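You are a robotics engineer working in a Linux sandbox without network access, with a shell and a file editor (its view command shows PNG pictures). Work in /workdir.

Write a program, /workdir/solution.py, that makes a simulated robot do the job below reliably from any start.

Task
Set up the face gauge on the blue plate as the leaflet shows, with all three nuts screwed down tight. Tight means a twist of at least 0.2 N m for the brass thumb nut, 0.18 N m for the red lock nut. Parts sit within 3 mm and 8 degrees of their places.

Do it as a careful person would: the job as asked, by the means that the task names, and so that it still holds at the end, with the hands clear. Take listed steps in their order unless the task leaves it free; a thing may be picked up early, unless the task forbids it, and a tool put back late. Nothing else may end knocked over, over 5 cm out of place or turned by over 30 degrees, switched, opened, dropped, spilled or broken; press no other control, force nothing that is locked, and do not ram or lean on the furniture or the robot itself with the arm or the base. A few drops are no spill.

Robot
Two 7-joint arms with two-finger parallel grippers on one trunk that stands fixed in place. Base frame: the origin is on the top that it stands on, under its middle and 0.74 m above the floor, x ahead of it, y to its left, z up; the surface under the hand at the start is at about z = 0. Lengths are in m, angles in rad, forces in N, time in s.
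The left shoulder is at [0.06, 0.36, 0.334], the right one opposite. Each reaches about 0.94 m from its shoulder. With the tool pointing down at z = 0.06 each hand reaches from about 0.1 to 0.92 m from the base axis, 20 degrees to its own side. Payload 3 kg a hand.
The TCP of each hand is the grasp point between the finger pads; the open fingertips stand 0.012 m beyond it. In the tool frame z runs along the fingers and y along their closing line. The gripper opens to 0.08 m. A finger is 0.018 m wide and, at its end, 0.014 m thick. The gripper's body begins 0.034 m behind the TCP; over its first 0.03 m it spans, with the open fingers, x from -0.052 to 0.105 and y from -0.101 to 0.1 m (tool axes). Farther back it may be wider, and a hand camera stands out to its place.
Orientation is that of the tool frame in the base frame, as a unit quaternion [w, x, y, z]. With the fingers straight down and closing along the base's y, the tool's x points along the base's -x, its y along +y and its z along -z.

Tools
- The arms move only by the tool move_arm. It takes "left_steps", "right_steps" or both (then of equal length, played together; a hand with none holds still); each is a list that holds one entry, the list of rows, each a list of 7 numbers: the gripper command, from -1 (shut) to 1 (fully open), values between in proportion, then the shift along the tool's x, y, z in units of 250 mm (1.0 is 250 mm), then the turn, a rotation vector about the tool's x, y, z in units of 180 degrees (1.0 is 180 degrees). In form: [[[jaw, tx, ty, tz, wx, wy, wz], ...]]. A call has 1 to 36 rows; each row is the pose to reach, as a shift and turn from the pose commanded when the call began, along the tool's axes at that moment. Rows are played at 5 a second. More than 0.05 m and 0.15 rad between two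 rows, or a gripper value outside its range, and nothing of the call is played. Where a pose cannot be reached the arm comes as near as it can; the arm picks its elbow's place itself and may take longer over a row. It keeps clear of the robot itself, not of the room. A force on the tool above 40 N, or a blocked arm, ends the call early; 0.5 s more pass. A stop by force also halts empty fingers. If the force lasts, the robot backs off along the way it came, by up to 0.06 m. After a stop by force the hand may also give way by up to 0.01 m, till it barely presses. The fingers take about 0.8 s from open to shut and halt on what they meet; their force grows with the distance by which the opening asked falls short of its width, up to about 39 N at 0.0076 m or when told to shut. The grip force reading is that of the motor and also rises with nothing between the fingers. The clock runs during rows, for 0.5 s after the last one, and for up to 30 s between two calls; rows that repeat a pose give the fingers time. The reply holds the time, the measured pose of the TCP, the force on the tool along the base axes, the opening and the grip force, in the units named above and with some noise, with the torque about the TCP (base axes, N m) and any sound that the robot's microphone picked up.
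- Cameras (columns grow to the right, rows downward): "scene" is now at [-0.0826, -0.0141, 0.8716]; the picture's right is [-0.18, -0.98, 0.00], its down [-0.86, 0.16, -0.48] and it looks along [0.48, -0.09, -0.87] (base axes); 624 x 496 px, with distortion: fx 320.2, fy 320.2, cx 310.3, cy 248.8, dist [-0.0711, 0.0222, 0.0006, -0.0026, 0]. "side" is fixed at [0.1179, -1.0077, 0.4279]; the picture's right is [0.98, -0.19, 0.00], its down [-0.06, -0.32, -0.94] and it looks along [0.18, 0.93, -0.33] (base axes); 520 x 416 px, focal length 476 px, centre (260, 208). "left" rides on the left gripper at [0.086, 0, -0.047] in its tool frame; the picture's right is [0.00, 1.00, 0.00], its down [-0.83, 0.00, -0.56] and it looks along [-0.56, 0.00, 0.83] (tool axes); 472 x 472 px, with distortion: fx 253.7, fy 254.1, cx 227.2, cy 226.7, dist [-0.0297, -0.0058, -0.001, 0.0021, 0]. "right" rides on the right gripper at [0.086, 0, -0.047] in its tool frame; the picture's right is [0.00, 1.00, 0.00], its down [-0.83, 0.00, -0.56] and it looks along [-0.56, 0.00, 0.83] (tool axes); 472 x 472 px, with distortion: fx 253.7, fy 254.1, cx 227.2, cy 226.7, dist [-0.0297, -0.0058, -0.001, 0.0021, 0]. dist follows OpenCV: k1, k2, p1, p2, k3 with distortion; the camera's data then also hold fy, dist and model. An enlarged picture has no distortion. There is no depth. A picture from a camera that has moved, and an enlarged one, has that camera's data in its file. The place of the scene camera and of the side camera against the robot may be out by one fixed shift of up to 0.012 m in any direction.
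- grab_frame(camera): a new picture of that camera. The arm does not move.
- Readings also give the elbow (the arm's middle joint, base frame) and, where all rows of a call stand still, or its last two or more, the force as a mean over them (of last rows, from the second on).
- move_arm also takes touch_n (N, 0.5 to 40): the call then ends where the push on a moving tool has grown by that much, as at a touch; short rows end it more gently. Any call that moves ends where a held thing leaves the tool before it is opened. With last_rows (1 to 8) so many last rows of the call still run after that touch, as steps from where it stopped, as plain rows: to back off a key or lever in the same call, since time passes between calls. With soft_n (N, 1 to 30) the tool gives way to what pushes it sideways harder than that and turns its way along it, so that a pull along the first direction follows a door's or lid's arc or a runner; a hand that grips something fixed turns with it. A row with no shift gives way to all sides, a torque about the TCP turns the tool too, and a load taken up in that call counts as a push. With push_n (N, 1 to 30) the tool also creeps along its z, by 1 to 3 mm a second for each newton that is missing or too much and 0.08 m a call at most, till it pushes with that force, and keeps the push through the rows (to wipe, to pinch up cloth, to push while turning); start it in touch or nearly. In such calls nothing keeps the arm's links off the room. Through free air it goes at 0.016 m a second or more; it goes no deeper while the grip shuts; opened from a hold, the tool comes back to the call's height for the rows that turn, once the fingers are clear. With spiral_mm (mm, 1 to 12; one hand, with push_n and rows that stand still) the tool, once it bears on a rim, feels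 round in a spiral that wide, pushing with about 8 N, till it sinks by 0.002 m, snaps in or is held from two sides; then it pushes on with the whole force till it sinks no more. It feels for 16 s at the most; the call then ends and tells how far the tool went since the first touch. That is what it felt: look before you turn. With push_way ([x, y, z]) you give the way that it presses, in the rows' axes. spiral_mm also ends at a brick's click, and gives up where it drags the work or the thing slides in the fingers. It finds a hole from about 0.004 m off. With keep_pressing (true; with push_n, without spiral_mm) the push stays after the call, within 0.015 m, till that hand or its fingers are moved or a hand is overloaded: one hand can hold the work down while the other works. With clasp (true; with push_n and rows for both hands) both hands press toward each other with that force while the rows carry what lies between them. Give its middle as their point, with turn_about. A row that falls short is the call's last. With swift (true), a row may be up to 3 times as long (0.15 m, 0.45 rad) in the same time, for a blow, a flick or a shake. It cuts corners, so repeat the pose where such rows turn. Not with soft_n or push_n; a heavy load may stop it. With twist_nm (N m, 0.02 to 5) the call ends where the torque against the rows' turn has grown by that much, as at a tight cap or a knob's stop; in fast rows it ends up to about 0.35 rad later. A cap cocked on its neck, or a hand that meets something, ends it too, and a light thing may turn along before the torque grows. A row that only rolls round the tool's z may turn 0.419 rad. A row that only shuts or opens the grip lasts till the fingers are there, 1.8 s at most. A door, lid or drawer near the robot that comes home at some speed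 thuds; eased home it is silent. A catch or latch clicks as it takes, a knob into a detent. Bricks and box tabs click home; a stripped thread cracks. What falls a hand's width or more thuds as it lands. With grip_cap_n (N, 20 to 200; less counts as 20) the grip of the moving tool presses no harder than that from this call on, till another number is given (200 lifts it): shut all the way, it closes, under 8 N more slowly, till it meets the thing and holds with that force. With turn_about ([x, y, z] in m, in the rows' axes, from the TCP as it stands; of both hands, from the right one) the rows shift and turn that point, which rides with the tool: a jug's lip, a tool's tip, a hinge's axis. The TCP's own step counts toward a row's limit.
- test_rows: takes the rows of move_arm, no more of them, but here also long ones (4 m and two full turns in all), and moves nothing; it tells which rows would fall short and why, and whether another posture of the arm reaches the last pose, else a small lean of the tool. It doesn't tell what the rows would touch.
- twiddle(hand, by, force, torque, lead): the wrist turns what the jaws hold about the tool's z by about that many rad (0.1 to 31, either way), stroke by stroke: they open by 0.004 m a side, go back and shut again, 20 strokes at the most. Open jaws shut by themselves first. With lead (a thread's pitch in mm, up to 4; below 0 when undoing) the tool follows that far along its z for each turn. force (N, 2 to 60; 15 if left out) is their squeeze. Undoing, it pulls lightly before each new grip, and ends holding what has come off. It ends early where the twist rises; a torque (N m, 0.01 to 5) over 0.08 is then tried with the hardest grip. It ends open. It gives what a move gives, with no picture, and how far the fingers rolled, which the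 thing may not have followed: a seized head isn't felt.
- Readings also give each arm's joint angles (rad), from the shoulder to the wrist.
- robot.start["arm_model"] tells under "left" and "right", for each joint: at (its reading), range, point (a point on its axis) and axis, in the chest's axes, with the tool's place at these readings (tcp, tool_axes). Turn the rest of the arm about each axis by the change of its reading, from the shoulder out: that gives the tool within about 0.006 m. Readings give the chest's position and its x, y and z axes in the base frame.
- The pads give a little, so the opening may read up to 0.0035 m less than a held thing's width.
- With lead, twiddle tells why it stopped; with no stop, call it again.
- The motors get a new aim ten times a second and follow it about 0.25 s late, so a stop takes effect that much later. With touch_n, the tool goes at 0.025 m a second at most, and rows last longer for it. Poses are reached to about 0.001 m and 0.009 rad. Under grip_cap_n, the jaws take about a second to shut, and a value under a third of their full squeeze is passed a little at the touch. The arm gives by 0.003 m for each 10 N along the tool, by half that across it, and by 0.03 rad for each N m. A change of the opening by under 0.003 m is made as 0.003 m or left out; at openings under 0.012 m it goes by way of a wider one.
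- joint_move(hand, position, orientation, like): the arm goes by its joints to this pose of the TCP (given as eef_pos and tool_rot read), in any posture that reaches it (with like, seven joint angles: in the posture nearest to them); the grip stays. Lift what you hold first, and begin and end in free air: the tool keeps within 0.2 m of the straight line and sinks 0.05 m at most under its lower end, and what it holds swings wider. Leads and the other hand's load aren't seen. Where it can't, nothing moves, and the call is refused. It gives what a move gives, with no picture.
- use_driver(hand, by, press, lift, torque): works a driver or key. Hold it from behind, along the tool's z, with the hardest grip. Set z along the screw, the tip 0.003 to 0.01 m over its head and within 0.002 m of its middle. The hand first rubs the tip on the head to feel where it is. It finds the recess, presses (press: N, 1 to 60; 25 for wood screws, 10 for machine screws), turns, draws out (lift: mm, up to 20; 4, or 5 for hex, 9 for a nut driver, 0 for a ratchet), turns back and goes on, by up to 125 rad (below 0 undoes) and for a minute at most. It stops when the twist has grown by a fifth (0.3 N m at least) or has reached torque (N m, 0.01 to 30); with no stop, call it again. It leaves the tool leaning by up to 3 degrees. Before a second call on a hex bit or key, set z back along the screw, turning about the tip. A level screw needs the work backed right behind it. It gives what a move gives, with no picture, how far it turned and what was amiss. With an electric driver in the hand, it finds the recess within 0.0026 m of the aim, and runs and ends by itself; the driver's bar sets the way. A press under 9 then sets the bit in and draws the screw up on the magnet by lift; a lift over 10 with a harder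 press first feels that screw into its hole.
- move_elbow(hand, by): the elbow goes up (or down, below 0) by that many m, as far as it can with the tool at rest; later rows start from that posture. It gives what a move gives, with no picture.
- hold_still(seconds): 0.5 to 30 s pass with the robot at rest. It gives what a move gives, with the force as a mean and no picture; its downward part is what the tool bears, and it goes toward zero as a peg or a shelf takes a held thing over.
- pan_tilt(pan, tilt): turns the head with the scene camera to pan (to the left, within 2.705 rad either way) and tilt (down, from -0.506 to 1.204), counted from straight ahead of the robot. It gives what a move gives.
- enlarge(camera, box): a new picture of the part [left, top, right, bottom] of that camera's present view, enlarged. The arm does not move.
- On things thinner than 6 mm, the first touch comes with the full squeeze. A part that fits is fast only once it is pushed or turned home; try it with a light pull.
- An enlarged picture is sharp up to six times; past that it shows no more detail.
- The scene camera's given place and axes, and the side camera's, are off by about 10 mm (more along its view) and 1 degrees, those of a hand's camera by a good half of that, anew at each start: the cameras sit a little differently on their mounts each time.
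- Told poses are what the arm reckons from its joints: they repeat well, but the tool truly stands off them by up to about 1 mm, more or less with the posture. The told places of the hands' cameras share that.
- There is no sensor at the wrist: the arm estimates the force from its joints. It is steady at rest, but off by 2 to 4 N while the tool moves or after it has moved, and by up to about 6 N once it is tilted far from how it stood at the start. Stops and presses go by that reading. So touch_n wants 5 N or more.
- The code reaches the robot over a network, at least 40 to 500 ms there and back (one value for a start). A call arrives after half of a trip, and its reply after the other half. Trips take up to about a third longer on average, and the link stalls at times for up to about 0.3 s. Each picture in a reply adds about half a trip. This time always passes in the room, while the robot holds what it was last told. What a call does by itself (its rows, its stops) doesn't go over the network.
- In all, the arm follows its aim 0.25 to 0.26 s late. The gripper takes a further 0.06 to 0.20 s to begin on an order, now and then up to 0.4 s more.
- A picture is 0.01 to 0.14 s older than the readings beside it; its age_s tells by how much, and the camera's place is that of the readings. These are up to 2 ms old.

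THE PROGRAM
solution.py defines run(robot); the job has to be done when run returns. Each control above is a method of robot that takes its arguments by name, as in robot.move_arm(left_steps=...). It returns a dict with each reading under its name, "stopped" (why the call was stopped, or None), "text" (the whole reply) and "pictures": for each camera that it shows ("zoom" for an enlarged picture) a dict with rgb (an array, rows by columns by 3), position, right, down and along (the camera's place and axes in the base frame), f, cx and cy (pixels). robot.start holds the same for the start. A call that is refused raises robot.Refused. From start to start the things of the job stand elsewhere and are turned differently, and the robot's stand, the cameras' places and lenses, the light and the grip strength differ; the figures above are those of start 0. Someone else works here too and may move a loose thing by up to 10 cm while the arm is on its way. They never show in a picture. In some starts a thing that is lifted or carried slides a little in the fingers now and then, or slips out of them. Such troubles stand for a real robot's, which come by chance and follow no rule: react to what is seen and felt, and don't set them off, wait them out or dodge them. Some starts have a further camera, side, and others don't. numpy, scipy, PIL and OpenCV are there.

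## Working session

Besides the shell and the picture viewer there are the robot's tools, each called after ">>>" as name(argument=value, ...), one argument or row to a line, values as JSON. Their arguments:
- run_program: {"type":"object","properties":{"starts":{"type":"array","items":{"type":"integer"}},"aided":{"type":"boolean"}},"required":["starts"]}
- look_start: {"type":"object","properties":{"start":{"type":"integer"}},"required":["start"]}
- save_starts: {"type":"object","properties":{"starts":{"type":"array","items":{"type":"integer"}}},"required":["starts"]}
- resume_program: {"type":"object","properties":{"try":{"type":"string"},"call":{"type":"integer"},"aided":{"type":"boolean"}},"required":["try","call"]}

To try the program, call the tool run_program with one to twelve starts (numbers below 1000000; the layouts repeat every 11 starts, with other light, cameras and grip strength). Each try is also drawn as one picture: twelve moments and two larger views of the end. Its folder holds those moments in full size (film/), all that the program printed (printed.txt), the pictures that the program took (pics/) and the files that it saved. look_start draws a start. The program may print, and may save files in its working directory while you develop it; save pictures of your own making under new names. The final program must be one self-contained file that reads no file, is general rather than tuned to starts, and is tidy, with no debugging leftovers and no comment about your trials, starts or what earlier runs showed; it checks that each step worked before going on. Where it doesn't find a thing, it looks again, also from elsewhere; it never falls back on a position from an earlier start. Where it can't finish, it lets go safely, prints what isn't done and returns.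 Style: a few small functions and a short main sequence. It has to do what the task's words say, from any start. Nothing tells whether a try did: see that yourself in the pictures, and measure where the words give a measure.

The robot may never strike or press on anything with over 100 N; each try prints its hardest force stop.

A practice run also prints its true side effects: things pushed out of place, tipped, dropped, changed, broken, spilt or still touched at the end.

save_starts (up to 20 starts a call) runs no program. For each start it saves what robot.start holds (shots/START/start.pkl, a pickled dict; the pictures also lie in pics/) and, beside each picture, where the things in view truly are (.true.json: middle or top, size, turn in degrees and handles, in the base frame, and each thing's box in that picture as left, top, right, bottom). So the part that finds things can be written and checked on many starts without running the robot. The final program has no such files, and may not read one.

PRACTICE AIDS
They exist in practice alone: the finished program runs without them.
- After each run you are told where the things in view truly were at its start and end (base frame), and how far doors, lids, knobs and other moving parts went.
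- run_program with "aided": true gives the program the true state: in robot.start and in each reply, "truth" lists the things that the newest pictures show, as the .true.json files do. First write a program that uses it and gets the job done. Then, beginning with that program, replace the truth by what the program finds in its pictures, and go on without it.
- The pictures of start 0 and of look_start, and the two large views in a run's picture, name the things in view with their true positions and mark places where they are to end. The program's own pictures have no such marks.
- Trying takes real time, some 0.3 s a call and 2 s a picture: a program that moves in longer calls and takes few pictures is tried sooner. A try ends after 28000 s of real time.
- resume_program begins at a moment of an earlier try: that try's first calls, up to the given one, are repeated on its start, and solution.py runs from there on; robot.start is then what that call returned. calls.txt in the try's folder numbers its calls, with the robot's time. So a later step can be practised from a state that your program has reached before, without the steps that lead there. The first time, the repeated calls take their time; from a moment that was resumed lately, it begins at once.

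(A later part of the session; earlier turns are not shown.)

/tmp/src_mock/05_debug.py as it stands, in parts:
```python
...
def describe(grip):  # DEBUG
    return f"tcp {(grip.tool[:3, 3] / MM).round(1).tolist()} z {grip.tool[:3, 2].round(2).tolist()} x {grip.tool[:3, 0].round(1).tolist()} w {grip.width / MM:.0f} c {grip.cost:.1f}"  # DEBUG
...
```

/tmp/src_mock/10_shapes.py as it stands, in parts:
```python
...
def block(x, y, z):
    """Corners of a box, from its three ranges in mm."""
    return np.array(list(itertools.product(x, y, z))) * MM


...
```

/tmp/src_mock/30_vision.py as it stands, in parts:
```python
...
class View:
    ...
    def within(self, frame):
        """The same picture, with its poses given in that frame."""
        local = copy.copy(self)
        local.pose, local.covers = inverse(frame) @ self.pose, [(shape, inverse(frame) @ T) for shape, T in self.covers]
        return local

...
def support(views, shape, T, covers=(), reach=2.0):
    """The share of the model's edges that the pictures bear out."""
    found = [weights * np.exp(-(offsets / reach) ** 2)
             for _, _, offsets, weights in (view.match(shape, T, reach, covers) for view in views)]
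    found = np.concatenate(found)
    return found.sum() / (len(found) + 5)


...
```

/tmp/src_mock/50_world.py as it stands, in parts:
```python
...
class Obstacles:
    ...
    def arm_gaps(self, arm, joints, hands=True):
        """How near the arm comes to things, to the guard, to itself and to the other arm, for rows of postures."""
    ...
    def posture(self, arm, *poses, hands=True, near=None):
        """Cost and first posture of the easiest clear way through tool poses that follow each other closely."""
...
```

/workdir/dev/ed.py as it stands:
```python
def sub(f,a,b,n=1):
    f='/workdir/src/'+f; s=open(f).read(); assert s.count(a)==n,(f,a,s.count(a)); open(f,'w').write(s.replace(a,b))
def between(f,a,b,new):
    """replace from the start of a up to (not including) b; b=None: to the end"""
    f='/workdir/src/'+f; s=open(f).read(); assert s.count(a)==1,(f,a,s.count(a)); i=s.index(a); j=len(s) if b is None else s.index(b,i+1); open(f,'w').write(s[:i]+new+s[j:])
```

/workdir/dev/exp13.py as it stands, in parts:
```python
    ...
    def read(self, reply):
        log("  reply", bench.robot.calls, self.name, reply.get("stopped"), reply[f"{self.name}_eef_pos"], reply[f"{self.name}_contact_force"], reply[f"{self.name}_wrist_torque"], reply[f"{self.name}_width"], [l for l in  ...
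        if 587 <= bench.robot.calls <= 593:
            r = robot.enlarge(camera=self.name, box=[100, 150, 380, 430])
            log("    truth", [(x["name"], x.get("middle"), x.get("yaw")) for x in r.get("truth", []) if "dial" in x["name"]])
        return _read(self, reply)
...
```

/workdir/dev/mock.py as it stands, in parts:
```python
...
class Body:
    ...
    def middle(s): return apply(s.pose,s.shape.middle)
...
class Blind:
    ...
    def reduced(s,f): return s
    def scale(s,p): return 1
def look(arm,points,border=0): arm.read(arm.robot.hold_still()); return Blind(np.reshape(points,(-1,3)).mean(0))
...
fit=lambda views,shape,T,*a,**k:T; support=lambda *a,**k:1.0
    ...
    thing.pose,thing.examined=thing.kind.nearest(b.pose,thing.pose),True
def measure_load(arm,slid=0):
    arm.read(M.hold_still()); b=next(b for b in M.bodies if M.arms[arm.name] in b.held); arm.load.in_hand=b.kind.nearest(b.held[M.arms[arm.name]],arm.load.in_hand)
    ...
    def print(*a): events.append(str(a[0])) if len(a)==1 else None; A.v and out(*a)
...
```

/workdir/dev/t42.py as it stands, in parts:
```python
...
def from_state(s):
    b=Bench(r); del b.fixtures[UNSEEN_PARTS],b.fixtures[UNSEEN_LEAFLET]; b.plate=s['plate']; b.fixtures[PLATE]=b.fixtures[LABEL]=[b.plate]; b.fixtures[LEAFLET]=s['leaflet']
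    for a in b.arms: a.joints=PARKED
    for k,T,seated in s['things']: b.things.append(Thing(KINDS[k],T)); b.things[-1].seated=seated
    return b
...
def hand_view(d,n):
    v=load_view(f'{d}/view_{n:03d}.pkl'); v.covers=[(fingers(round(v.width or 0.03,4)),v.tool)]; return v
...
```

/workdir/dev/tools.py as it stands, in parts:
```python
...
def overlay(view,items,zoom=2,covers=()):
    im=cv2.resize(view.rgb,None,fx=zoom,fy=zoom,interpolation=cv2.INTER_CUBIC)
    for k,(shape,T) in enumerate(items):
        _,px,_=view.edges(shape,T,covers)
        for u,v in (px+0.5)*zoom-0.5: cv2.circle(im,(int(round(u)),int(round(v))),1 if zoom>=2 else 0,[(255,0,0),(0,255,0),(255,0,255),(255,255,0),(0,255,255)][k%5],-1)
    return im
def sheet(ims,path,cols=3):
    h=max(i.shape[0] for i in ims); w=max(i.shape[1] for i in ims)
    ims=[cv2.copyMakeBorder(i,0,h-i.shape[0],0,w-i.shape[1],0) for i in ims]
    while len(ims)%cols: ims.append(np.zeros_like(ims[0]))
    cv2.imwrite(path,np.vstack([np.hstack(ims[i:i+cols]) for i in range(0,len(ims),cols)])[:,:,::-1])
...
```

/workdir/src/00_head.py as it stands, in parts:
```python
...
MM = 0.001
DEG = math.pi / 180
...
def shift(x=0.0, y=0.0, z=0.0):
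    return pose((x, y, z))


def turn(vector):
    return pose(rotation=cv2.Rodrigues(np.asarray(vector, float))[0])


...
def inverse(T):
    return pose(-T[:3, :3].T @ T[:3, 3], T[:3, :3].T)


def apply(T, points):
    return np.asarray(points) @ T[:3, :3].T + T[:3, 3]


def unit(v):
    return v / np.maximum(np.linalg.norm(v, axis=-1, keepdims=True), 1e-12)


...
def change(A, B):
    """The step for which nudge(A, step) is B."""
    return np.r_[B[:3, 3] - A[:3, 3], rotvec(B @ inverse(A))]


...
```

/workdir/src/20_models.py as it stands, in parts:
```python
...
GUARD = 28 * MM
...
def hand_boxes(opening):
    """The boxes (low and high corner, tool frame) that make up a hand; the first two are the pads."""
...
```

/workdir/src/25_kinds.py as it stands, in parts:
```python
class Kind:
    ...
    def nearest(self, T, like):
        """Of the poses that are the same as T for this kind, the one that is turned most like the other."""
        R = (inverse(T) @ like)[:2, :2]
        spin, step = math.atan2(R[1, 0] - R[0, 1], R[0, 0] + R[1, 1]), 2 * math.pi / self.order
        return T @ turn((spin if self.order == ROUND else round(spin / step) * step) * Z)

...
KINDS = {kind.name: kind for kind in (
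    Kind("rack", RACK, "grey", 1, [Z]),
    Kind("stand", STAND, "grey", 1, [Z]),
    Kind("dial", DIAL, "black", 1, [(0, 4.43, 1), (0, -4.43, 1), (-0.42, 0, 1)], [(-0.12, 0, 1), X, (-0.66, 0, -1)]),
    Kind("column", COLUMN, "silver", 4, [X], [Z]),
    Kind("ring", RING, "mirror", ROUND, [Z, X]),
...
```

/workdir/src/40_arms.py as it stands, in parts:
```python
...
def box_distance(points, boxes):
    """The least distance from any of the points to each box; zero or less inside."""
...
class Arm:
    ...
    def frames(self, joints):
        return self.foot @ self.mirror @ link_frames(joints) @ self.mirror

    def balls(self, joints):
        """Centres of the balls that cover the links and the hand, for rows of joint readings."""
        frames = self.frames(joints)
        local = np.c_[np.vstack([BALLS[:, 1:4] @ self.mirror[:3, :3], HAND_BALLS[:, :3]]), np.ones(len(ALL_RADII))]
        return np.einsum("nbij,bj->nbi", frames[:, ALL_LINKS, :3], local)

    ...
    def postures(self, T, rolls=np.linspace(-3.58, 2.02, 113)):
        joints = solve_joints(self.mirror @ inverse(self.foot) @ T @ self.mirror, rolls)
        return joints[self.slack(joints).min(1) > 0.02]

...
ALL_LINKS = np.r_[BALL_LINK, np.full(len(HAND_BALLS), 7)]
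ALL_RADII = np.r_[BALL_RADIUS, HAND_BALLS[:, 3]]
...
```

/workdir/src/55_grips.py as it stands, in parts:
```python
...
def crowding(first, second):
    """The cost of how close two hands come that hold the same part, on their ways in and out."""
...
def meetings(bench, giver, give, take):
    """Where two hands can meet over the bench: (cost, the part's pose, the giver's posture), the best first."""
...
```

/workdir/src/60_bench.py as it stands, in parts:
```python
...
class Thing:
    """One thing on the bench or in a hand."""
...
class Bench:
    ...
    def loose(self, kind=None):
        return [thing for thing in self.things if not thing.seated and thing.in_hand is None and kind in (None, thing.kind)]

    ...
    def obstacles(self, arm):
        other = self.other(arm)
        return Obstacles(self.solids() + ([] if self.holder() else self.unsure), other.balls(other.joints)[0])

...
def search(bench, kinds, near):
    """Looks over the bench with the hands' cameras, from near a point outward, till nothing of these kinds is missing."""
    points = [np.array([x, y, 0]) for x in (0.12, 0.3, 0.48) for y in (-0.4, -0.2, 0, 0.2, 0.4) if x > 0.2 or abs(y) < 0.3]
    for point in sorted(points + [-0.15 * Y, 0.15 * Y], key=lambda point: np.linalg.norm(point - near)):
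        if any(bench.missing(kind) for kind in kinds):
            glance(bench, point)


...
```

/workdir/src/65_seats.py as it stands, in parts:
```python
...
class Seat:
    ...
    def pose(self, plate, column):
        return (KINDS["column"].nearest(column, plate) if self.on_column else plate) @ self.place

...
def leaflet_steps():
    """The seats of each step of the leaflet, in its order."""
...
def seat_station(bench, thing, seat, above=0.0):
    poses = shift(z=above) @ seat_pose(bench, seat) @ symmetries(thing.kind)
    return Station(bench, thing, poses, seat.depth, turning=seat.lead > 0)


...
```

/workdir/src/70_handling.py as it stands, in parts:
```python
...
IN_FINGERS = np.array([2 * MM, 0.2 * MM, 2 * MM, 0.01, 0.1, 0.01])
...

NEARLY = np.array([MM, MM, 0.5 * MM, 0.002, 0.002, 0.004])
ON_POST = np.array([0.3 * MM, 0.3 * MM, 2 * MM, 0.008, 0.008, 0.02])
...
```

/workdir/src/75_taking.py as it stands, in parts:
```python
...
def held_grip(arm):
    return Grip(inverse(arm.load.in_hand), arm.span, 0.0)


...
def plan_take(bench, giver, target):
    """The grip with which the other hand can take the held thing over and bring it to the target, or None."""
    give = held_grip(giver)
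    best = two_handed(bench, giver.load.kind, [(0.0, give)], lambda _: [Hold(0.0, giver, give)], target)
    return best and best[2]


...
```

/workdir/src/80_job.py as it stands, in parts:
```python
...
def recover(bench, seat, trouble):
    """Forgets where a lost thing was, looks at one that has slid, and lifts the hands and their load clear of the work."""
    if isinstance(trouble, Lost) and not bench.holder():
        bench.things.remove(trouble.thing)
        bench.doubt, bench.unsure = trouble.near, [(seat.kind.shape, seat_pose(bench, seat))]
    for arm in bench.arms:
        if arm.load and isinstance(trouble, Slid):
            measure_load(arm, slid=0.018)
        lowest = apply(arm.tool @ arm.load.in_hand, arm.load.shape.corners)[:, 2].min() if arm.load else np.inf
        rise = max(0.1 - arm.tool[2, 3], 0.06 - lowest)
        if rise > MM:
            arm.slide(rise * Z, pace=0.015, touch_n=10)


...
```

```bash
cd /workdir && export OMP_NUM_THREADS=1 && cat > dev/t77.py <<'EOF'
exec(open('/workdir/dev/t42.py').read().split("if __name__")[0])
d='runs/035_start5012'
b=from_state(pickle.load(open(f'{d}/state_97.pkl','rb')))
rec=pickle.load(open(f'{d}/view_025.pkl','rb'))
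kind,pose_,seated,in_hand=[x for x in rec['belief'] if x[3] is not None][0]
th=min(b.loose(KINDS['button']),key=lambda t:np.linalg.norm(t.middle()-[0.3775,0.33,0])); th.in_hand=in_hand
giver,taker=b.arms; giver.load=th; giver.span=0.0079; giver.joints=np.array(rec['joints']); giver.tool=rec['tool']
seat=leaflet_steps()[0][2]
target=seat_station(b,th,seat,above=MM); take=plan_take(b,giver,target); print(describe(take), crowding(held_grip(giver),take))
T=giver.tool@in_hand@take.tool
ob=b.obstacles(taker)
for back in (0,0.08):
    op=taker.postures(T@shift(z=-back)); g=ob.arm_gaps(taker,op,False); print(back,len(op),(g[g.min(1).argmax()]/MM).round(1))
print(ob.posture(taker,T@shift(z=-0.08),T,hands=False))
t0=time.process_time(); ms=meetings(b,giver,held_grip(giver),take); print(len(ms),time.process_time()-t0)
for c,P,j in ms[:40]:
    giver.joints=j; ob=b.obstacles(taker); T=P@take.tool
    op=taker.postures(T); g=ob.arm_gaps(taker,op,False)
    print(round(c,2),j.round(2),bool(ob.posture(taker,T@shift(z=-0.08),T,hands=False)),(g[g.min(1).argmax()]/MM).round(1))
EOF
python dev/t77.py
```

```text
tcp [-0.0, 0.0, 13.5] z [0.0, 0.0, -1.0] x [-1.0, 0.0, -0.0] w 12 c 1.6 2.1166184
0 72 [ 76.8 188.9 122.4  34.   -1.1]
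0.08 66 [ 43.4 200.5 127.8 107.7  71.7]
None
72 4.395551081000001
2.73 [ 0.94 -0.23  0.03  2.71  0.39  0.49 -0.15] False [ 76.9 189.2 115.3  34.   -1. ]
2.74 [ 0.47  0.21  0.04  2.44  1.25  1.56 -2.45] False [324.8 324.8  91.2  34.   -1. ]
2.98 [ 0.87 -0.07 -0.08  2.49  0.71  1.02 -0.73] False [164.8 164.8  93.1  34.   -1. ]
3.12 [ 1.23 -0.07 -0.58  2.61  1.27  1.08 -1.51] False [234.1 234.1  86.3  34.   -1. ]
3.14 [ 0.8  -0.23  0.22  2.71 -0.32  0.49  0.16] False [188.9 188.9  84.8  34.   -1. ]
3.22 [-1.09  1.45  1.34  2.8  -0.03  0.27 -1.98] False [ 85.3 324.4  93.8  34.   -1. ]
3.38 [ 0.56  0.26  0.16  2.12  0.55  1.58 -0.76] False [ 88.5 101.8  85.8  34.   -1. ]
3.44 [ 0.25  0.17  0.27  2.47  1.25  1.48 -1.26] False [ 94.1 176.7 111.2  34.   -1. ]
3.59 [ 0.18  0.19  0.3   2.59  1.52  1.53 -2.15] False [302.4 302.4 116.5  34.   -1. ]
3.62 [ 0.14  0.16  0.28  2.22  1.17  1.69 -2.2 ] False [421.6 421.6 130.9  34.   -1. ]
3.65 [ 0.7  -0.26  0.09  2.44  0.32  0.82 -0.2 ] False [ 62.4 187.6 140.   34.   -1. ]
3.74 [ 0.51 -0.23  0.34  2.73  1.51  0.72 -1.87] False [269.2 269.2  38.9  34.   -1. ]
3.79 [ 1.14 -0.06 -0.7   2.48  1.46  1.42 -2.64] False [424.4 424.4 121.1  34.   -1. ]
3.8 [ 0.93 -0.18 -0.01  2.61  0.41  0.7  -0.79] False [174.7  76.4  27.2  34.   -1. ]
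3.83 [ 0.87 -0.28 -0.19  2.53  1.06  0.8  -1.53] False [371.3 371.3 107.2  34.   -1. ]
3.94 [ 1.28 -0.38 -0.54  2.63  1.49  0.53 -1.16] False [348.4 348.4 170.6  34.   -1. ]
4.03 [ 0.63 -0.23  0.47  2.69 -0.92  0.6   0.39] False [ 31.9  46.8 117.3  34.   -1. ]
4.05 [-0.73  0.64  1.12  2.71  1.68  1.25 -2.14] False [107.6 263.2 156.5  34.   -1. ]
4.06 [ 0.71 -0.35  0.22  2.64  1.49  0.26 -1.27] False [375.8 375.8 142.7  34.   -1. ]
4.07 [ 0.86 -0.24 -0.22  2.49  1.01  0.91 -2.31] False [375.3 375.3 129.5  34.   -1. ]
4.08 [ 0.66 -0.29  0.22  2.48 -0.16  0.74 -0.14] False [288.9 288.9 121.   34.   -1. ]
4.2 [ 0.48 -0.05  0.15  2.19  0.59  1.32 -0.65] False [ 90.4 264.8 115.5  34.   -1. ]
4.2 [ 0.79 -0.18 -0.03  2.32  0.31  1.02 -0.8 ] False [ 65.1 226.9 146.3  34.   -1. ]
4.21 [ 0.88 -0.35  0.    2.65  1.38  0.32 -2.03] False [357.8 357.8 132.5  34.   -1. ]
4.22 [ 0.06 -0.1   0.44  2.36  1.13  1.34 -1.3 ] False [296.9 296.9 125.1  34.   -1. ]
4.26 [ 0.71 -0.05 -0.14  2.24  0.8   1.34 -1.85] False [375.8 375.8 136.3  34.   -1. ]
4.31 [ 0.49  0.18  0.15  2.28  0.8   1.47 -1.61] False [181.9  68.9  47.3  34.   -1. ]
4.37 [ 0.32  0.2   0.22  1.98  0.72  1.72 -1.46] False [289.2 289.2 134.5  34.   -1. ]
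4.39 [ 1.2  -0.2  -0.16  2.65  2.52  0.15 -2.29] False [275.8 275.8 118.3  34.   -1. ]
4.39 [ 2.15 -0.7  -1.31  2.66  2.23  0.13 -2.17] False [ 96.4 248.4 146.4  34.   -1. ]
4.45 [ 0.43  0.12 -0.01  2.25  1.2   1.67 -1.03] False [ 81.7 274.8 134.9  34.   -1. ]
4.48 [ 0.49  0.3   0.13  1.78  0.5   1.88 -0.68] False [201.8 201.8 100.9  34.   -1. ]
4.49 [ 0.87 -0.2  -0.06  2.71  1.36  0.73 -2.6 ] False [275.3 275.3  16.9  34.   -1. ]
4.49 [ 0.48 -0.33  0.46  2.54 -0.65  0.65 -0.06] False [ 86.5 148.9 141.2  34.   -1. ]
4.49 [ 1.22 -0.35 -0.53  2.62 -1.68  0.12  1.19] False [325.  325.  116.9  34.   -1. ]
4.6 [ 2.   -1.11 -1.39  2.64  1.45  0.37 -3.29] False [401.4 401.4 114.2  34.   -1. ]
4.61 [ 0.81  0.08 -0.43  2.41  1.49  1.68 -1.87] False [402.4 402.4 149.7  34.   -1. ]
4.77 [ 0.97 -0.19 -0.47  2.61  1.68  1.18 -2.24] False [424.8 424.8 138.6  34.   -1. ]
4.79 [ 1.21 -0.36 -0.48  2.63  1.51  0.58 -3.08] False [347.2 347.2 116.9  34.   -1. ]
4.79 [ 0.69  0.11  0.    1.94  0.35  1.6  -1.04] False [146.6 146.6 113.   34.   -1. ]
```

```bash
cd /workdir && export OMP_NUM_THREADS=1 && sed -n 1,84p src/40_arms.py; cat >> dev/t77.py <<'EOF'
giver.joints=ms[0][2]; T=ms[0][1]@take.tool; op=taker.postures(T)
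A,B=taker.balls(op[len(op)//2])[0],giver.balls(giver.joints)[0]
G=np.linalg.norm(A[:,None]-B,axis=-1)-ALL_RADII[:,None]-ALL_RADII-GUARD
G[np.ix_(ALL_LINKS==7,ALL_LINKS==7)]=1
for k in np.argsort(G,None)[:8]:
    i,j=np.unravel_index(k,G.shape); print(round(G[i,j]/MM,1),'taker',ALL_LINKS[i],(apply(inverse(T),A[i])/MM).round(),ALL_RADII[i],'giver',ALL_LINKS[j],(apply(inverse(giver.frames(giver.joints)[0,-1]),B[j])/MM).round(),ALL_RADII[j])
EOF
sed -i 's/for c,P,j in ms\[:40\]/for c,P,j in ms[:1]/' dev/t77.py; python dev/t77.py | tail -8
```

```text
# ---------------------------------------------------------------- kinematics

# The right arm in modified Denavit-Hartenberg form (a, d, sign of the twist); the left is its mirror image.
LINKS = ((0, 0.333, 0), (0, 0, -1), (0, 0.316, 1), (0.0825, 0, 1), (-0.0825, 0.384, -1), (0, 0, 1), (0.088, 0, 1))
JOINT_SIGN = np.array([1, 1, 1, -1, 1, -1, 1])
JOINT_ZERO = np.array([0, 0, 0, 0, 0, math.pi, math.pi / 4])
FLANGE_TO_TOOL = shift(z=0.207) @ turn(135 * DEG * Z)
# Balls that cover the links: link, centre in its frame, radius.
BALLS = np.array([
    (0, 0, 0, -.19, .06), (0, 0, 0, -.13, .06), (0, 0, -.03, -.07, .06), (0, 0, -.06, 0, .06),
    (1, 0, 0, .06, .06), (1, 0, 0, 0, .06), (1, 0, -.07, .03, .06), (1, 0, -.13, 0, .06), (1, 0, -.19, 0, .06),
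    (2, 0, 0, -.06, .06), (2, .04, .02, -.03, .06), (2, .0825, .055, 0, .058),
    (3, 0, 0, .055, .058), (3, 0, 0, 0, .058), (3, -.04, .04, .02, .058), (3, -.0825, .1, 0, .058),
    (4, 0, 0, -.22, .058), (4, 0, .05, -.18, .045), (4, 0, .08, -.13, .035), (4, 0, .085, -.07, .035),
    (4, 0, .075, 0, .055), (5, 0, 0, 0, .052), (5, .045, 0, 0, .05), (5, .088, .035, 0, .047),
    (5, .088, -.01, 0, .05), (6, 0, 0, .07, .048)])
BALL_LINK, BALL_RADIUS = BALLS[:, 0].astype(int), BALLS[:, 4]
# Balls that cover a hand, for keeping the two arms apart: centre in the tool frame, radius.
HAND_BALLS = np.array([(0, y, z, r) for y in (-.07, -.025, .025, .07) for z, r in ((-.06, .036), (-.105, .042))]
                      + [(.09, 0, -.056, .022), (.055, 0, -.08, .02), (-.04, 0, -.06, .028), (0, 0, -.008, .022)])


def link_frames(joints):
    """Frames of the seven links and the tool, on the foot of a right arm, for rows of joint readings."""
    angles = np.atleast_2d(joints) * JOINT_SIGN + JOINT_ZERO
    frames, T = [], np.eye(4)
    for theta, (a, d, twist) in zip(angles.T, LINKS):
        spin = np.tile(np.eye(4), (len(theta), 1, 1))
        spin[:, :3, :3] = spins(theta)
        T = T @ (shift(x=a) @ turn(twist * math.pi / 2 * X) @ shift(z=d)) @ spin
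        frames.append(T)
    return np.stack(frames + [T @ FLANGE_TO_TOOL], 1)


def spins(angles):
    c, s, zero = np.cos(angles), np.sin(angles), np.zeros_like(angles)
    return np.stack([c, -s, zero, s, c, zero, zero, zero, zero + 1], -1).reshape(-1, 3, 3)


def solve_joints(T, rolls):
    """Joint readings (rows) that put the tool of a right arm at T, for these readings of the last joint."""
    quarter = turn(math.pi / 2 * X)[:3, :3]
    flange, q7 = T @ inverse(FLANGE_TO_TOOL), rolls + JOINT_ZERO[6]
    R6 = flange[:3, :3] @ spins(-q7) @ quarter.T
    v = np.einsum("nji,nj->ni", R6, 0.333 * Z - flange[:3, 3] + 0.088 * R6[:, :, 0])
    upper, fore = math.hypot(0.316, 0.0825), math.hypot(0.384, 0.0825)
    with np.errstate(invalid="ignore"):
        q4 = np.arccos((upper ** 2 + fore ** 2 - (v * v).sum(1)) / (2 * upper * fore))
        q4 += math.atan2(0.316, 0.0825) + math.atan2(0.384, 0.0825) - 2 * math.pi
        side = np.sign(0.0825 - 0.0825 * np.cos(q4) - 0.316 * np.sin(q4))
        span = np.arccos((0.0825 * np.sin(q4) - 0.316 * np.cos(q4) - 0.384) / np.hypot(v[:, 0], v[:, 1]))
    rows = []
    for bend in (1, -1):
        q6 = (np.arctan2(v[:, 0], v[:, 1]) + bend * span) % (2 * math.pi)
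        q5 = np.arctan2(side * v[:, 2], side * (v[:, 0] * np.cos(q6) - v[:, 1] * np.sin(q6)))
        R3 = R6 @ spins(-q6) @ quarter.T @ spins(-q5) @ quarter @ spins(-q4) @ quarter.T
        for lean in (1, -1):
            rows.append(np.c_[np.arctan2(lean * R3[:, 1, 2], lean * R3[:, 0, 2]), lean * np.arccos(R3[:, 2, 2].clip(-1, 1)),
                              np.arctan2(lean * R3[:, 2, 1], -lean * R3[:, 2, 0]), q4, q5, q6, q7])
    rows = np.vstack(rows)
    return (rows[np.isfinite(rows).all(1)] - JOINT_ZERO) * JOINT_SIGN


def box_distance(points, boxes):
    """The least distance from any of the points to each box; zero or less inside."""
    if not len(points):
        return np.ones(len(boxes))
    points, boxes = points.astype(np.float32).T[:, None], boxes.astype(np.float32).T[..., None]
    beyond = np.maximum(boxes[:, 0] - points, points - boxes[:, 1])
    outside = np.square(np.maximum(beyond, 0)).sum(0)
    return (np.sqrt(outside) + np.minimum(beyond.max(0), 0)).min(1)


def box_corners(boxes):
    return np.array([list(itertools.product(*box.T)) for box in boxes])


# ---------------------------------------------------------------- the arms

DOWN = turn(math.pi * Y)
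LENS_AXIS = unit(np.array([-0.562, 0, 0.827]))
LENS = pose((0.0857, 0, -0.0473), np.c_[Y, np.cross(LENS_AXIS, Y), LENS_AXIS])
-1.0 taker 7 [ 90.   0. -56.] 0.022 giver 6 [   0.   -0. -137.] 0.048
34.0 taker 6 [   0.    0. -137.] 0.048 giver 7 [-40.   0. -60.] 0.028
39.9 taker 7 [ 90.   0. -56.] 0.022 giver 5 [   0.   -0. -197.] 0.05
41.2 taker 7 [ 55.   0. -80.] 0.02 giver 6 [   0.   -0. -137.] 0.048
49.0 taker 7 [ 0.  0. -8.] 0.022 giver 6 [   0.   -0. -137.] 0.048
56.4 taker 7 [  0. -25. -60.] 0.036 giver 6 [   0.   -0. -137.] 0.048
56.5 taker 7 [  0.  25. -60.] 0.036 giver 6 [   0.   -0. -137.] 0.048
62.2 taker 6 [   0.    0. -137.] 0.048 giver 7 [ 0.  0. -8.] 0.022
```

```bash
cd /workdir && export OMP_NUM_THREADS=1 && python - <<'EOF'
import glob,re,collections,numpy as np
S=collections.defaultdict(list)
for f in sorted(glob.glob('runs/0[23]*/log.txt')):
    for l in open(f):
        m=re.search(r'in hand (\d+) ([a-z ]+) ([\d.-]+) (\d+) (\[.*\])',l)
        if m:
            S[m[2]].append(float(m[3]))
            if float(m[3])<0.5 or int(m[4])>1: print(f.split('/')[1],m[1],m[2],m[3],m[4],m[5])
for k,v in S.items(): print(k,len(v),np.percentile(v,[0,5,50]).round(2))
EOF
```

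```text
023_start225 60 brass nut 0.7564 37 [0.75, 0.01, 2.47, 0.0, 1.19, -0.02]
023_start226 63 clamp 0.7937 37 [-0.29, -0.17, 2.47, 0.12, -1.04, 0.42]
023_start226 78 column 0.7042 37 [-1.25, -0.01, 2.6, -0.13, 0.73, 0.07]
023_start226 84 dial 0.6775 37 [-0.1, 0.08, -0.36, 0.02, -3.72, 0.79]
023_start227 60 brass nut 0.761 37 [0.64, -0.21, 1.59, -0.28, 0.37, -0.0]
026_start223 15 button 0.5807 37 [0.92, 0.33, -1.02, -0.07, 4.05, 0.04]
028_start223 15 button 0.5269 36 [1.48, -0.03, -1.54, 0.06, -0.28, -0.04]
028_start223 36 ring 0.3747 36 [11.83, 0.03, 0.12, -0.09, 11.53, 0.04]
028_start223 37 ring 0.4852 36 [6.87, 0.03, 1.53, -0.07, -0.97, 0.05]
028_start223 39 ring 0.4281 36 [-0.2, -0.01, 4.76, 0.01, 1.9, -0.01]
028_start223 41 ring 0.4141 36 [3.43, 0.23, -2.26, -0.03, -0.37, 0.06]
028_start223 42 ring 0.459 36 [2.63, -0.32, -1.72, -0.07, -0.3, 0.04]
028_start223 47 ring 0.8491 36 [-0.01, 0.02, 3.21, 0.0, 0.27, -0.04]
028_start223 62 clamp 0.7654 36 [0.06, 0.48, 2.69, 0.04, -1.39, 0.3]
028_start223 84 column 0.7134 90 [0.1, 0.04, 22.07, 0.49, 0.62, 0.01]
028_start236 20 button 0.7396 36 [1.0, 0.14, 1.43, 0.2, 0.13, -0.03]
028_start236 66 column 0.7125 36 [0.23, 0.3, 3.84, 0.04, 0.0, 0.41]
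035_start5007 30 ring 0.8312 36 [0.0, 0.19, 6.63, 0.25, 0.13, -0.02]
035_start5007 55 clamp 0.7738 36 [-0.05, 0.54, 3.33, 0.14, -1.26, 0.02]
035_start5012 61 clamp 0.7504 36 [-0.27, 0.17, 3.11, -0.03, -1.6, 0.01]
035_start5012 87 dial 0.3255 36 [-10.28, -0.02, -1.16, -0.23, -13.74, 0.11]
035_start5012 90 dial 0.3409 36 [-4.8, 0.05, 5.04, 0.17, 2.96, -0.03]
035_start5012 93 dial 0.3165 36 [2.23, 0.03, -2.21, -0.03, -0.82, -0.01]
035_start5012 94 dial 0.335 36 [1.34, -0.0, -0.43, -0.14, 2.6, 0.04]
button 100 [0.53 0.63 0.72]
sleeve 37 [0.61 0.67 0.81]
pilot 29 [0.7  0.73 0.81]
ring 24 [0.37 0.42 0.82]
clamp 116 [0.67 0.71 0.73]
brass nut 37 [0.67 0.7  0.74]
column 30 [0.58 0.6  0.71]
dial 24 [0.32 0.33 0.74]
red nut 18 [0.73 0.73 0.77]
```

```bash
cd /workdir && export OMP_NUM_THREADS=1 && cat > dev/t78.py <<'EOF'
exec(open('/workdir/dev/t42.py').read().split("if __name__")[0])
OFFLINE=True
class A(Eye): pass
ims=[]
for d,first,ns,span in (('runs/035_start5012',85,(87,90,93),0.01575),('runs/028_start223',None,(36,37,39,41,42),0.0521)):
    rec=pickle.load(open(f'{d}/view_{ns[0]:03d}.pkl','rb'))
    if rec.get('belief'):
        name,_,_,start=[x for x in rec['belief'] if x[3] is not None][0]
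    else:
        print([l for l in open(d+'/log.txt') if 'deliver' in l or 'ring' in l][-0:][:0]); continue
    for n in ns:
        v=hand_view(d,n); a=A(v); a.tool=v.tool; a.span=span; a.load=Thing(KINDS[name],np.eye(4)); a.load.in_hand=start.copy()
        t0=time.process_time(); measure_load(a,slid=0.018); print('fall',unit(0.2*Z-a.tool[2,:3]*[1,0,1]).round(2),time.process_time()-t0)
        ims.append(overlay(v,[(a.load.shape,v.tool@a.load.in_hand)],1,v.covers))
sheet(ims,'/tmp/s.png',3)
EOF
python dev/t78.py; grep -n "ring" runs/028_start223/log.txt | cut -c1-200; grep -n "deliver" runs/028_start223/log.txt | sed -n 5,14p | cut -c1-200
```

```text
in hand 87 dial 0.3255 90 [-10.27, -0.02, -1.16, -0.23, -13.73, 0.11]
fall [-0.61  0.    0.79] 1.044506643
in hand 90 dial 0.4493 90 [-14.59, 0.0, 5.5, -0.09, -3.94, 0.0]
fall [-0.76  0.    0.65] 1.033648865
in hand 93 dial 0.4295 90 [-13.4, 0.0, 4.45, -0.12, -4.06, 0.08]
fall [-0.73  0.    0.68] 1.0415380609999998
in hand 36 ring 0.4453 90 [10.5, 0.01, 12.6, -0.13, 12.6, 0.07]
fall [0.33 0.   0.95] 0.9480034799999997
in hand 37 ring 0.4631 90 [10.18, -0.0, 12.78, -0.14, 12.58, 0.07]
fall [0.33 0.   0.95] 0.9569720260000008
in hand 39 ring 0.4844 90 [6.08, 0.1, 9.58, 0.02, 10.38, -0.02]
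fall [0.47 0.   0.88] 0.976375891
in hand 41 ring 0.5653 90 [14.89, 0.0, 9.95, -0.12, 12.94, 0.07]
fall [0.49 0.   0.87] 0.9614317290000001
in hand 42 ring 0.4937 90 [5.67, -0.06, 15.7, -0.15, 12.85, 0.08]
fall [0.49 0.   0.87] 0.9896504010000005
9:[ 129| 21] found ring 0.736 [0.1798, -0.3472, 0.0076] up [-0.0, 0.0, 1.0]
21:[ 143| 27] STATE bearings 34
91:[ 814|151] hold ring [0.1798, -0.3472, 0.0076] left tcp [-18.9, 0.0, 15.9] z [0.39, 0.0, -0.92] x [-0.9, 0.0, -0.4] w 50 c 7.4 3.6545 0.008
92:[ 842|152] inspect 34 ring [0.68, 0.68, 0.67] [-0.9, -0.3, 0.0] [-0.0, -0.0, 1.0]
97:[ 881|154] in hand 36 ring 0.3747 36 [11.83, 0.03, 0.12, -0.09, 11.53, 0.04]
99:[ 886|155] in hand 37 ring 0.4852 36 [6.87, 0.03, 1.53, -0.07, -0.97, 0.05]
101:[ 913|159] in hand 39 ring 0.4281 36 [-0.2, -0.01, 4.76, 0.01, 1.9, -0.01]
104:[ 932|161] in hand 41 ring 0.4141 36 [3.43, 0.23, -2.26, -0.03, -0.37, 0.06]
105:[ 938|162] in hand 42 ring 0.459 36 [2.63, -0.32, -1.72, -0.07, -0.3, 0.04]
108:[ 972|168] hold ring [0.34, -0.24, 0.0076] left tcp [-0.0, 0.0, 14.0] z [0.0, 0.0, -1.0] x [-1.0, 0.0, -0.0] w 52 c 1.1 0.0914 0.008
109:[ 983|168] inspect 43 ring [0.22, 0.72, 0.26, 0.24, 0.71] [-17.1, -10.4, 0.1] [-0.0, 0.0, 1.0]
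115:[1031|174] in hand 45 ring 0.8568 1 [0.35, 0.69, -0.46, 0.08, 0.01, -0.07]
118:[1063|174] TROUBLE the ring did not go into its seat
121:[1084|176] in hand 47 ring 0.8491 36 [-0.01, 0.02, 3.21, 0.0, 0.27, -0.04]
125:[1109|177] STATE ring 311
75:[ 674|124] deliver None tcp [8.0, -0.4, 2.8] z [-0.97, -0.0, 0.25] x [0.3, -0.0, 1.0] w 24 c 0.0
82:[ 748|133] deliver 0.4337 tcp [-0.4, -0.2, 29.9] z [0.0, 0.0, -1.0] x [-1.0, 0.0, -0.0] w 24 c 0.0
95:[ 858|153] deliver 6.0749 tcp [19.6, -0.1, 15.7] z [-0.39, 0.0, -0.92] x [0.9, 0.0, -0.4] w 50 c 0.0
98:[ 881|155] deliver None tcp [12.6, -0.1, 18.2] z [-0.57, 0.0, -0.82] x [0.8, 0.0, -0.6] w 50 c 0.0
102:[ 914|161] deliver 3.2504 tcp [11.1, -0.2, 27.0] z [-0.58, 0.0, -0.82] x [0.8, 0.0, -0.6] w 50 c 0.0
113:[1010|174] deliver 0.3364 tcp [0.4, -0.7, 14.3] z [-0.0, 0.0, -1.0] x [0.5, 0.9, 0.0] w 52 c 0.0
119:[1066|175] deliver 0.2643 tcp [-0.4, -0.6, 13.9] z [-0.0, 0.0, -1.0] x [0.5, 0.9, 0.0] w 52 c 0.0
131:[1157|186] deliver 1.5878 tcp [0.0, -0.0, 21.0] z [0.01, -0.0, -1.0] x [0.7, -0.7, 0.0] w 18 c 0.0
143:[1250|198] deliver 1.6103 tcp [0.5, 0.5, 20.9] z [0.0, -0.0, -1.0] x [0.9, 0.5, -0.0] w 18 c 0.0
157:[1342|207] deliver 1.3253 tcp [-0.5, 0.4, 14.1] z [0.0, 0.0, -1.0] x [-1.0, 0.0, -0.0] w 22 c 0.0
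```

View /tmp/s.png

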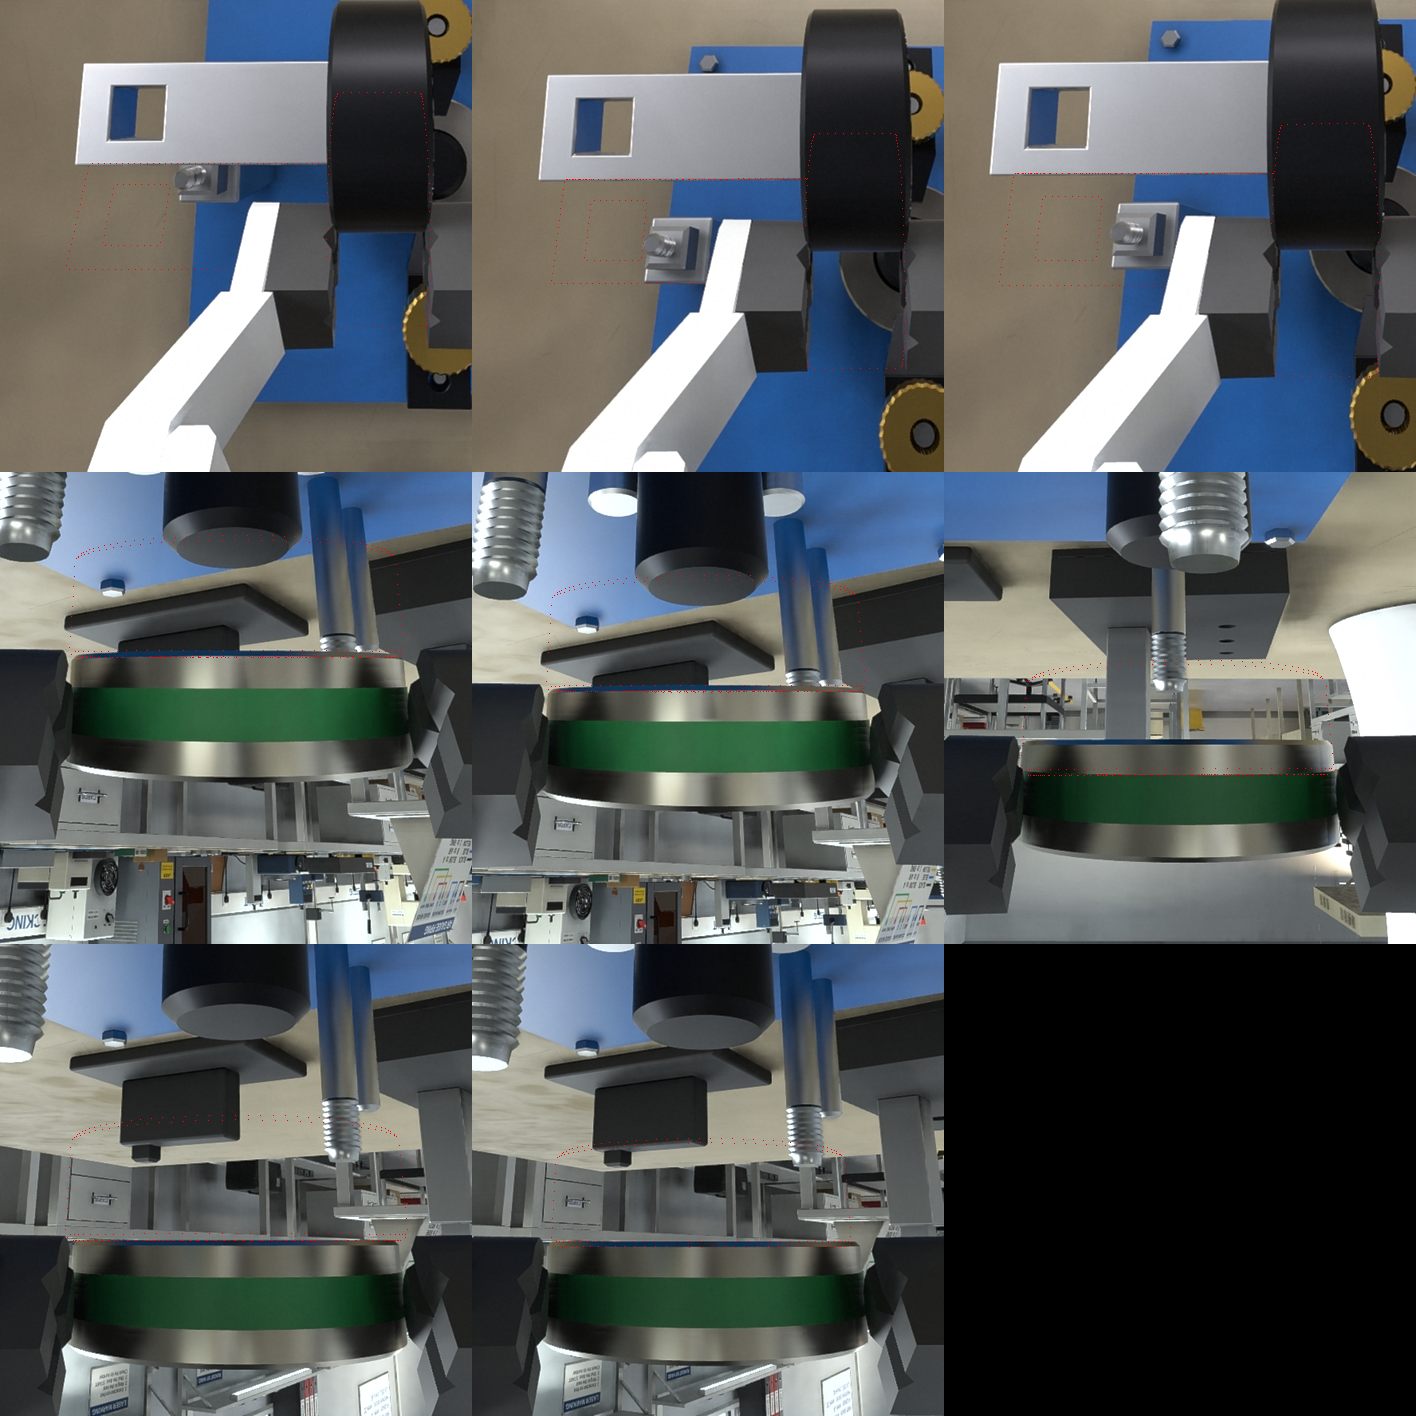

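```bash
cd /workdir && export OMP_NUM_THREADS=1 && sed -n 22,46p src/70_handling.py && grep -n "measure_load" src/*.py dev/mock.py && python - <<'EOF'
exec(open('/workdir/dev/ed.py').read())
s=open('src/70_handling.py').read()
a=s.index('def measure_load'); b=s.index('NEARLY =')
new='''def load_fits(arm, border, shifts, pitches):
    """Yields (score, pose in the hand) for the held part, from starts that are shifted and pitched in the plane of the pads."""
    thing, pads = arm.load, hand_boxes(arm.span + 3 * MM)[:2]
    view = arm.look(apply(arm.tool @ thing.in_hand, thing.shape.corners), border).within(arm.tool)
    view = view.reduced(9000 / view.scale(np.zeros(3)))
    for step, pitch in itertools.product(shifts, pitches):
        T = fit([view], thing.shape, pose(step) @ turn(pitch * Y) @ thing.in_hand, IN_FINGERS, (14, 10, 7, 5, 4, 3, 2))
        yield support([view], thing.shape, T) - (box_distance(apply(T, thing.shape.cloud), pads).min() < 0), T


def measure_load(arm, slid=False):
    """Finds how the held part really sits between the fingers: near where it was, or else anywhere between the pads."""
    thing, fall = arm.load, unit(0.2 * Z - arm.tool[2, :3] * [1, 0, 1])
    near = [(down * fall + aside * np.cross(fall, Y)) * MM for down in (0, 3, 6, 9) for aside in (0, -3, 3)]
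    fits = load_fits(arm, 0.008, near, (0, -0.25, 0.25))
    score, T = next(fits)
    if score < 0.55 or slid:
        score, T = max((score, T), *fits, key=lambda option: option[0])
    if score < 0.5 or slid:
        far = load_fits(arm, 0.03, block(range(-16, 17, 4), [0], range(-8, 29, 4)), np.linspace(-0.75, 0.75, 7))
        score, T = max((score + 0.05, T), *far, key=lambda option: option[0])
    log("in hand", thing.kind.name, score, (change(thing.in_hand, T) / [MM, MM, MM, DEG, DEG, DEG]).round(2))  # DEBUG
    if score > 0.35:
        thing.in_hand = thing.kind.nearest(T, thing.in_hand)


'''
open('src/70_handling.py','w').write(s[:a]+new+s[b:])
sub('80_job.py','measure_load(arm, slid=0.018)','measure_load(arm, slid=True)')
EOF
sed -i 's/measure_load(a,slid=0.018)/measure_load(a)/' dev/t78.py; python dev/t78.py
```

```text
IN_FINGERS = np.array([2 * MM, 0.2 * MM, 2 * MM, 0.01, 0.1, 0.01])


def measure_load(arm, slid=0.0):
    """Finds how the held part really sits between the fingers; it may have slid a little, and by so much more."""
    thing, fall = arm.load, unit(0.2 * Z - arm.tool[2, :3] * [1, 0, 1])
    points = apply(arm.tool @ thing.in_hand, thing.shape.corners)
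    view = arm.look([points, points - slid * Z], border=0.008).within(arm.tool)
    view = view.reduced(9000 / view.scale(np.zeros(3)))
    options = []
    for down, aside, pitch in itertools.product(np.arange(0, 0.01 + slid, 3 * MM), (0, -3 * MM, 3 * MM), (0, -0.25, 0.25)):
        start = pose(down * fall + aside * np.cross(fall, Y)) @ turn(pitch * Y) @ thing.in_hand
        T = fit([view], thing.shape, start, IN_FINGERS, (14, 10, 7, 5, 4, 3, 2))
        too_wide = slid and box_distance(apply(T, thing.shape.cloud), hand_boxes(arm.span + 3 * MM)[:2]).min() < 0
        options.append((support([view], thing.shape, T) - too_wide, T))
        if options[0][0] > 0.55 and not slid:
            break
    score, T = max(options, key=lambda option: option[0])
    log("in hand", view.number, thing.kind.name, score, len(options), (change(thing.in_hand, T) / [MM, MM, MM, DEG, DEG, DEG]).round(2))  # DEBUG
    if score > 0.3:
        thing.in_hand = thing.kind.nearest(T, thing.in_hand)


src/70_handling.py:27:def measure_load(arm, slid=0.0):
src/75_taking.py:193:    measure_load(arm)
src/75_taking.py:212:    measure_load(arm)
src/75_taking.py:240:    measure_load(giver)
src/80_job.py:106:        measure_load(arm)
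src/80_job.py:120:            measure_load(arm, slid=0.018)
dev/mock.py:133:def measure_load(arm,slid=0):
in hand dial 0.8406 [11.8, 0.16, 15.27, 0.05, 1.48, -0.08]
fall [-0.61  0.    0.79] 7.940254467
in hand dial 0.8729 [11.83, 0.21, 15.18, 0.03, 1.29, -0.13]
fall [-0.76  0.    0.65] 7.771290216999999
in hand dial 0.8631 [11.83, 0.21, 15.18, 0.03, 1.34, -0.13]
fall [-0.73  0.    0.68] 7.753422173000001
in hand ring 0.8123 [0.19, 0.02, 1.58, -0.14, 11.45, 0.07]
fall [0.33 0.   0.95] 7.405895597999997
in hand ring 0.8193 [0.19, 0.05, 1.58, -0.16, 11.54, 0.08]
fall [0.33 0.   0.95] 8.179280400000003
in hand ring 0.8156 [-0.07, -0.05, 1.85, -0.21, 12.32, 0.1]
fall [0.47 0.   0.88] 7.557294861999999
in hand ring 0.6035 [-4.88, -0.01, 24.27, -0.28, 12.94, 0.16]
fall [0.49 0.   0.87] 7.155618815000004
in hand ring 0.6602 [-10.68, -0.06, 9.66, -0.2, 12.99, 0.1]
fall [0.49 0.   0.87] 7.745476586999999
```

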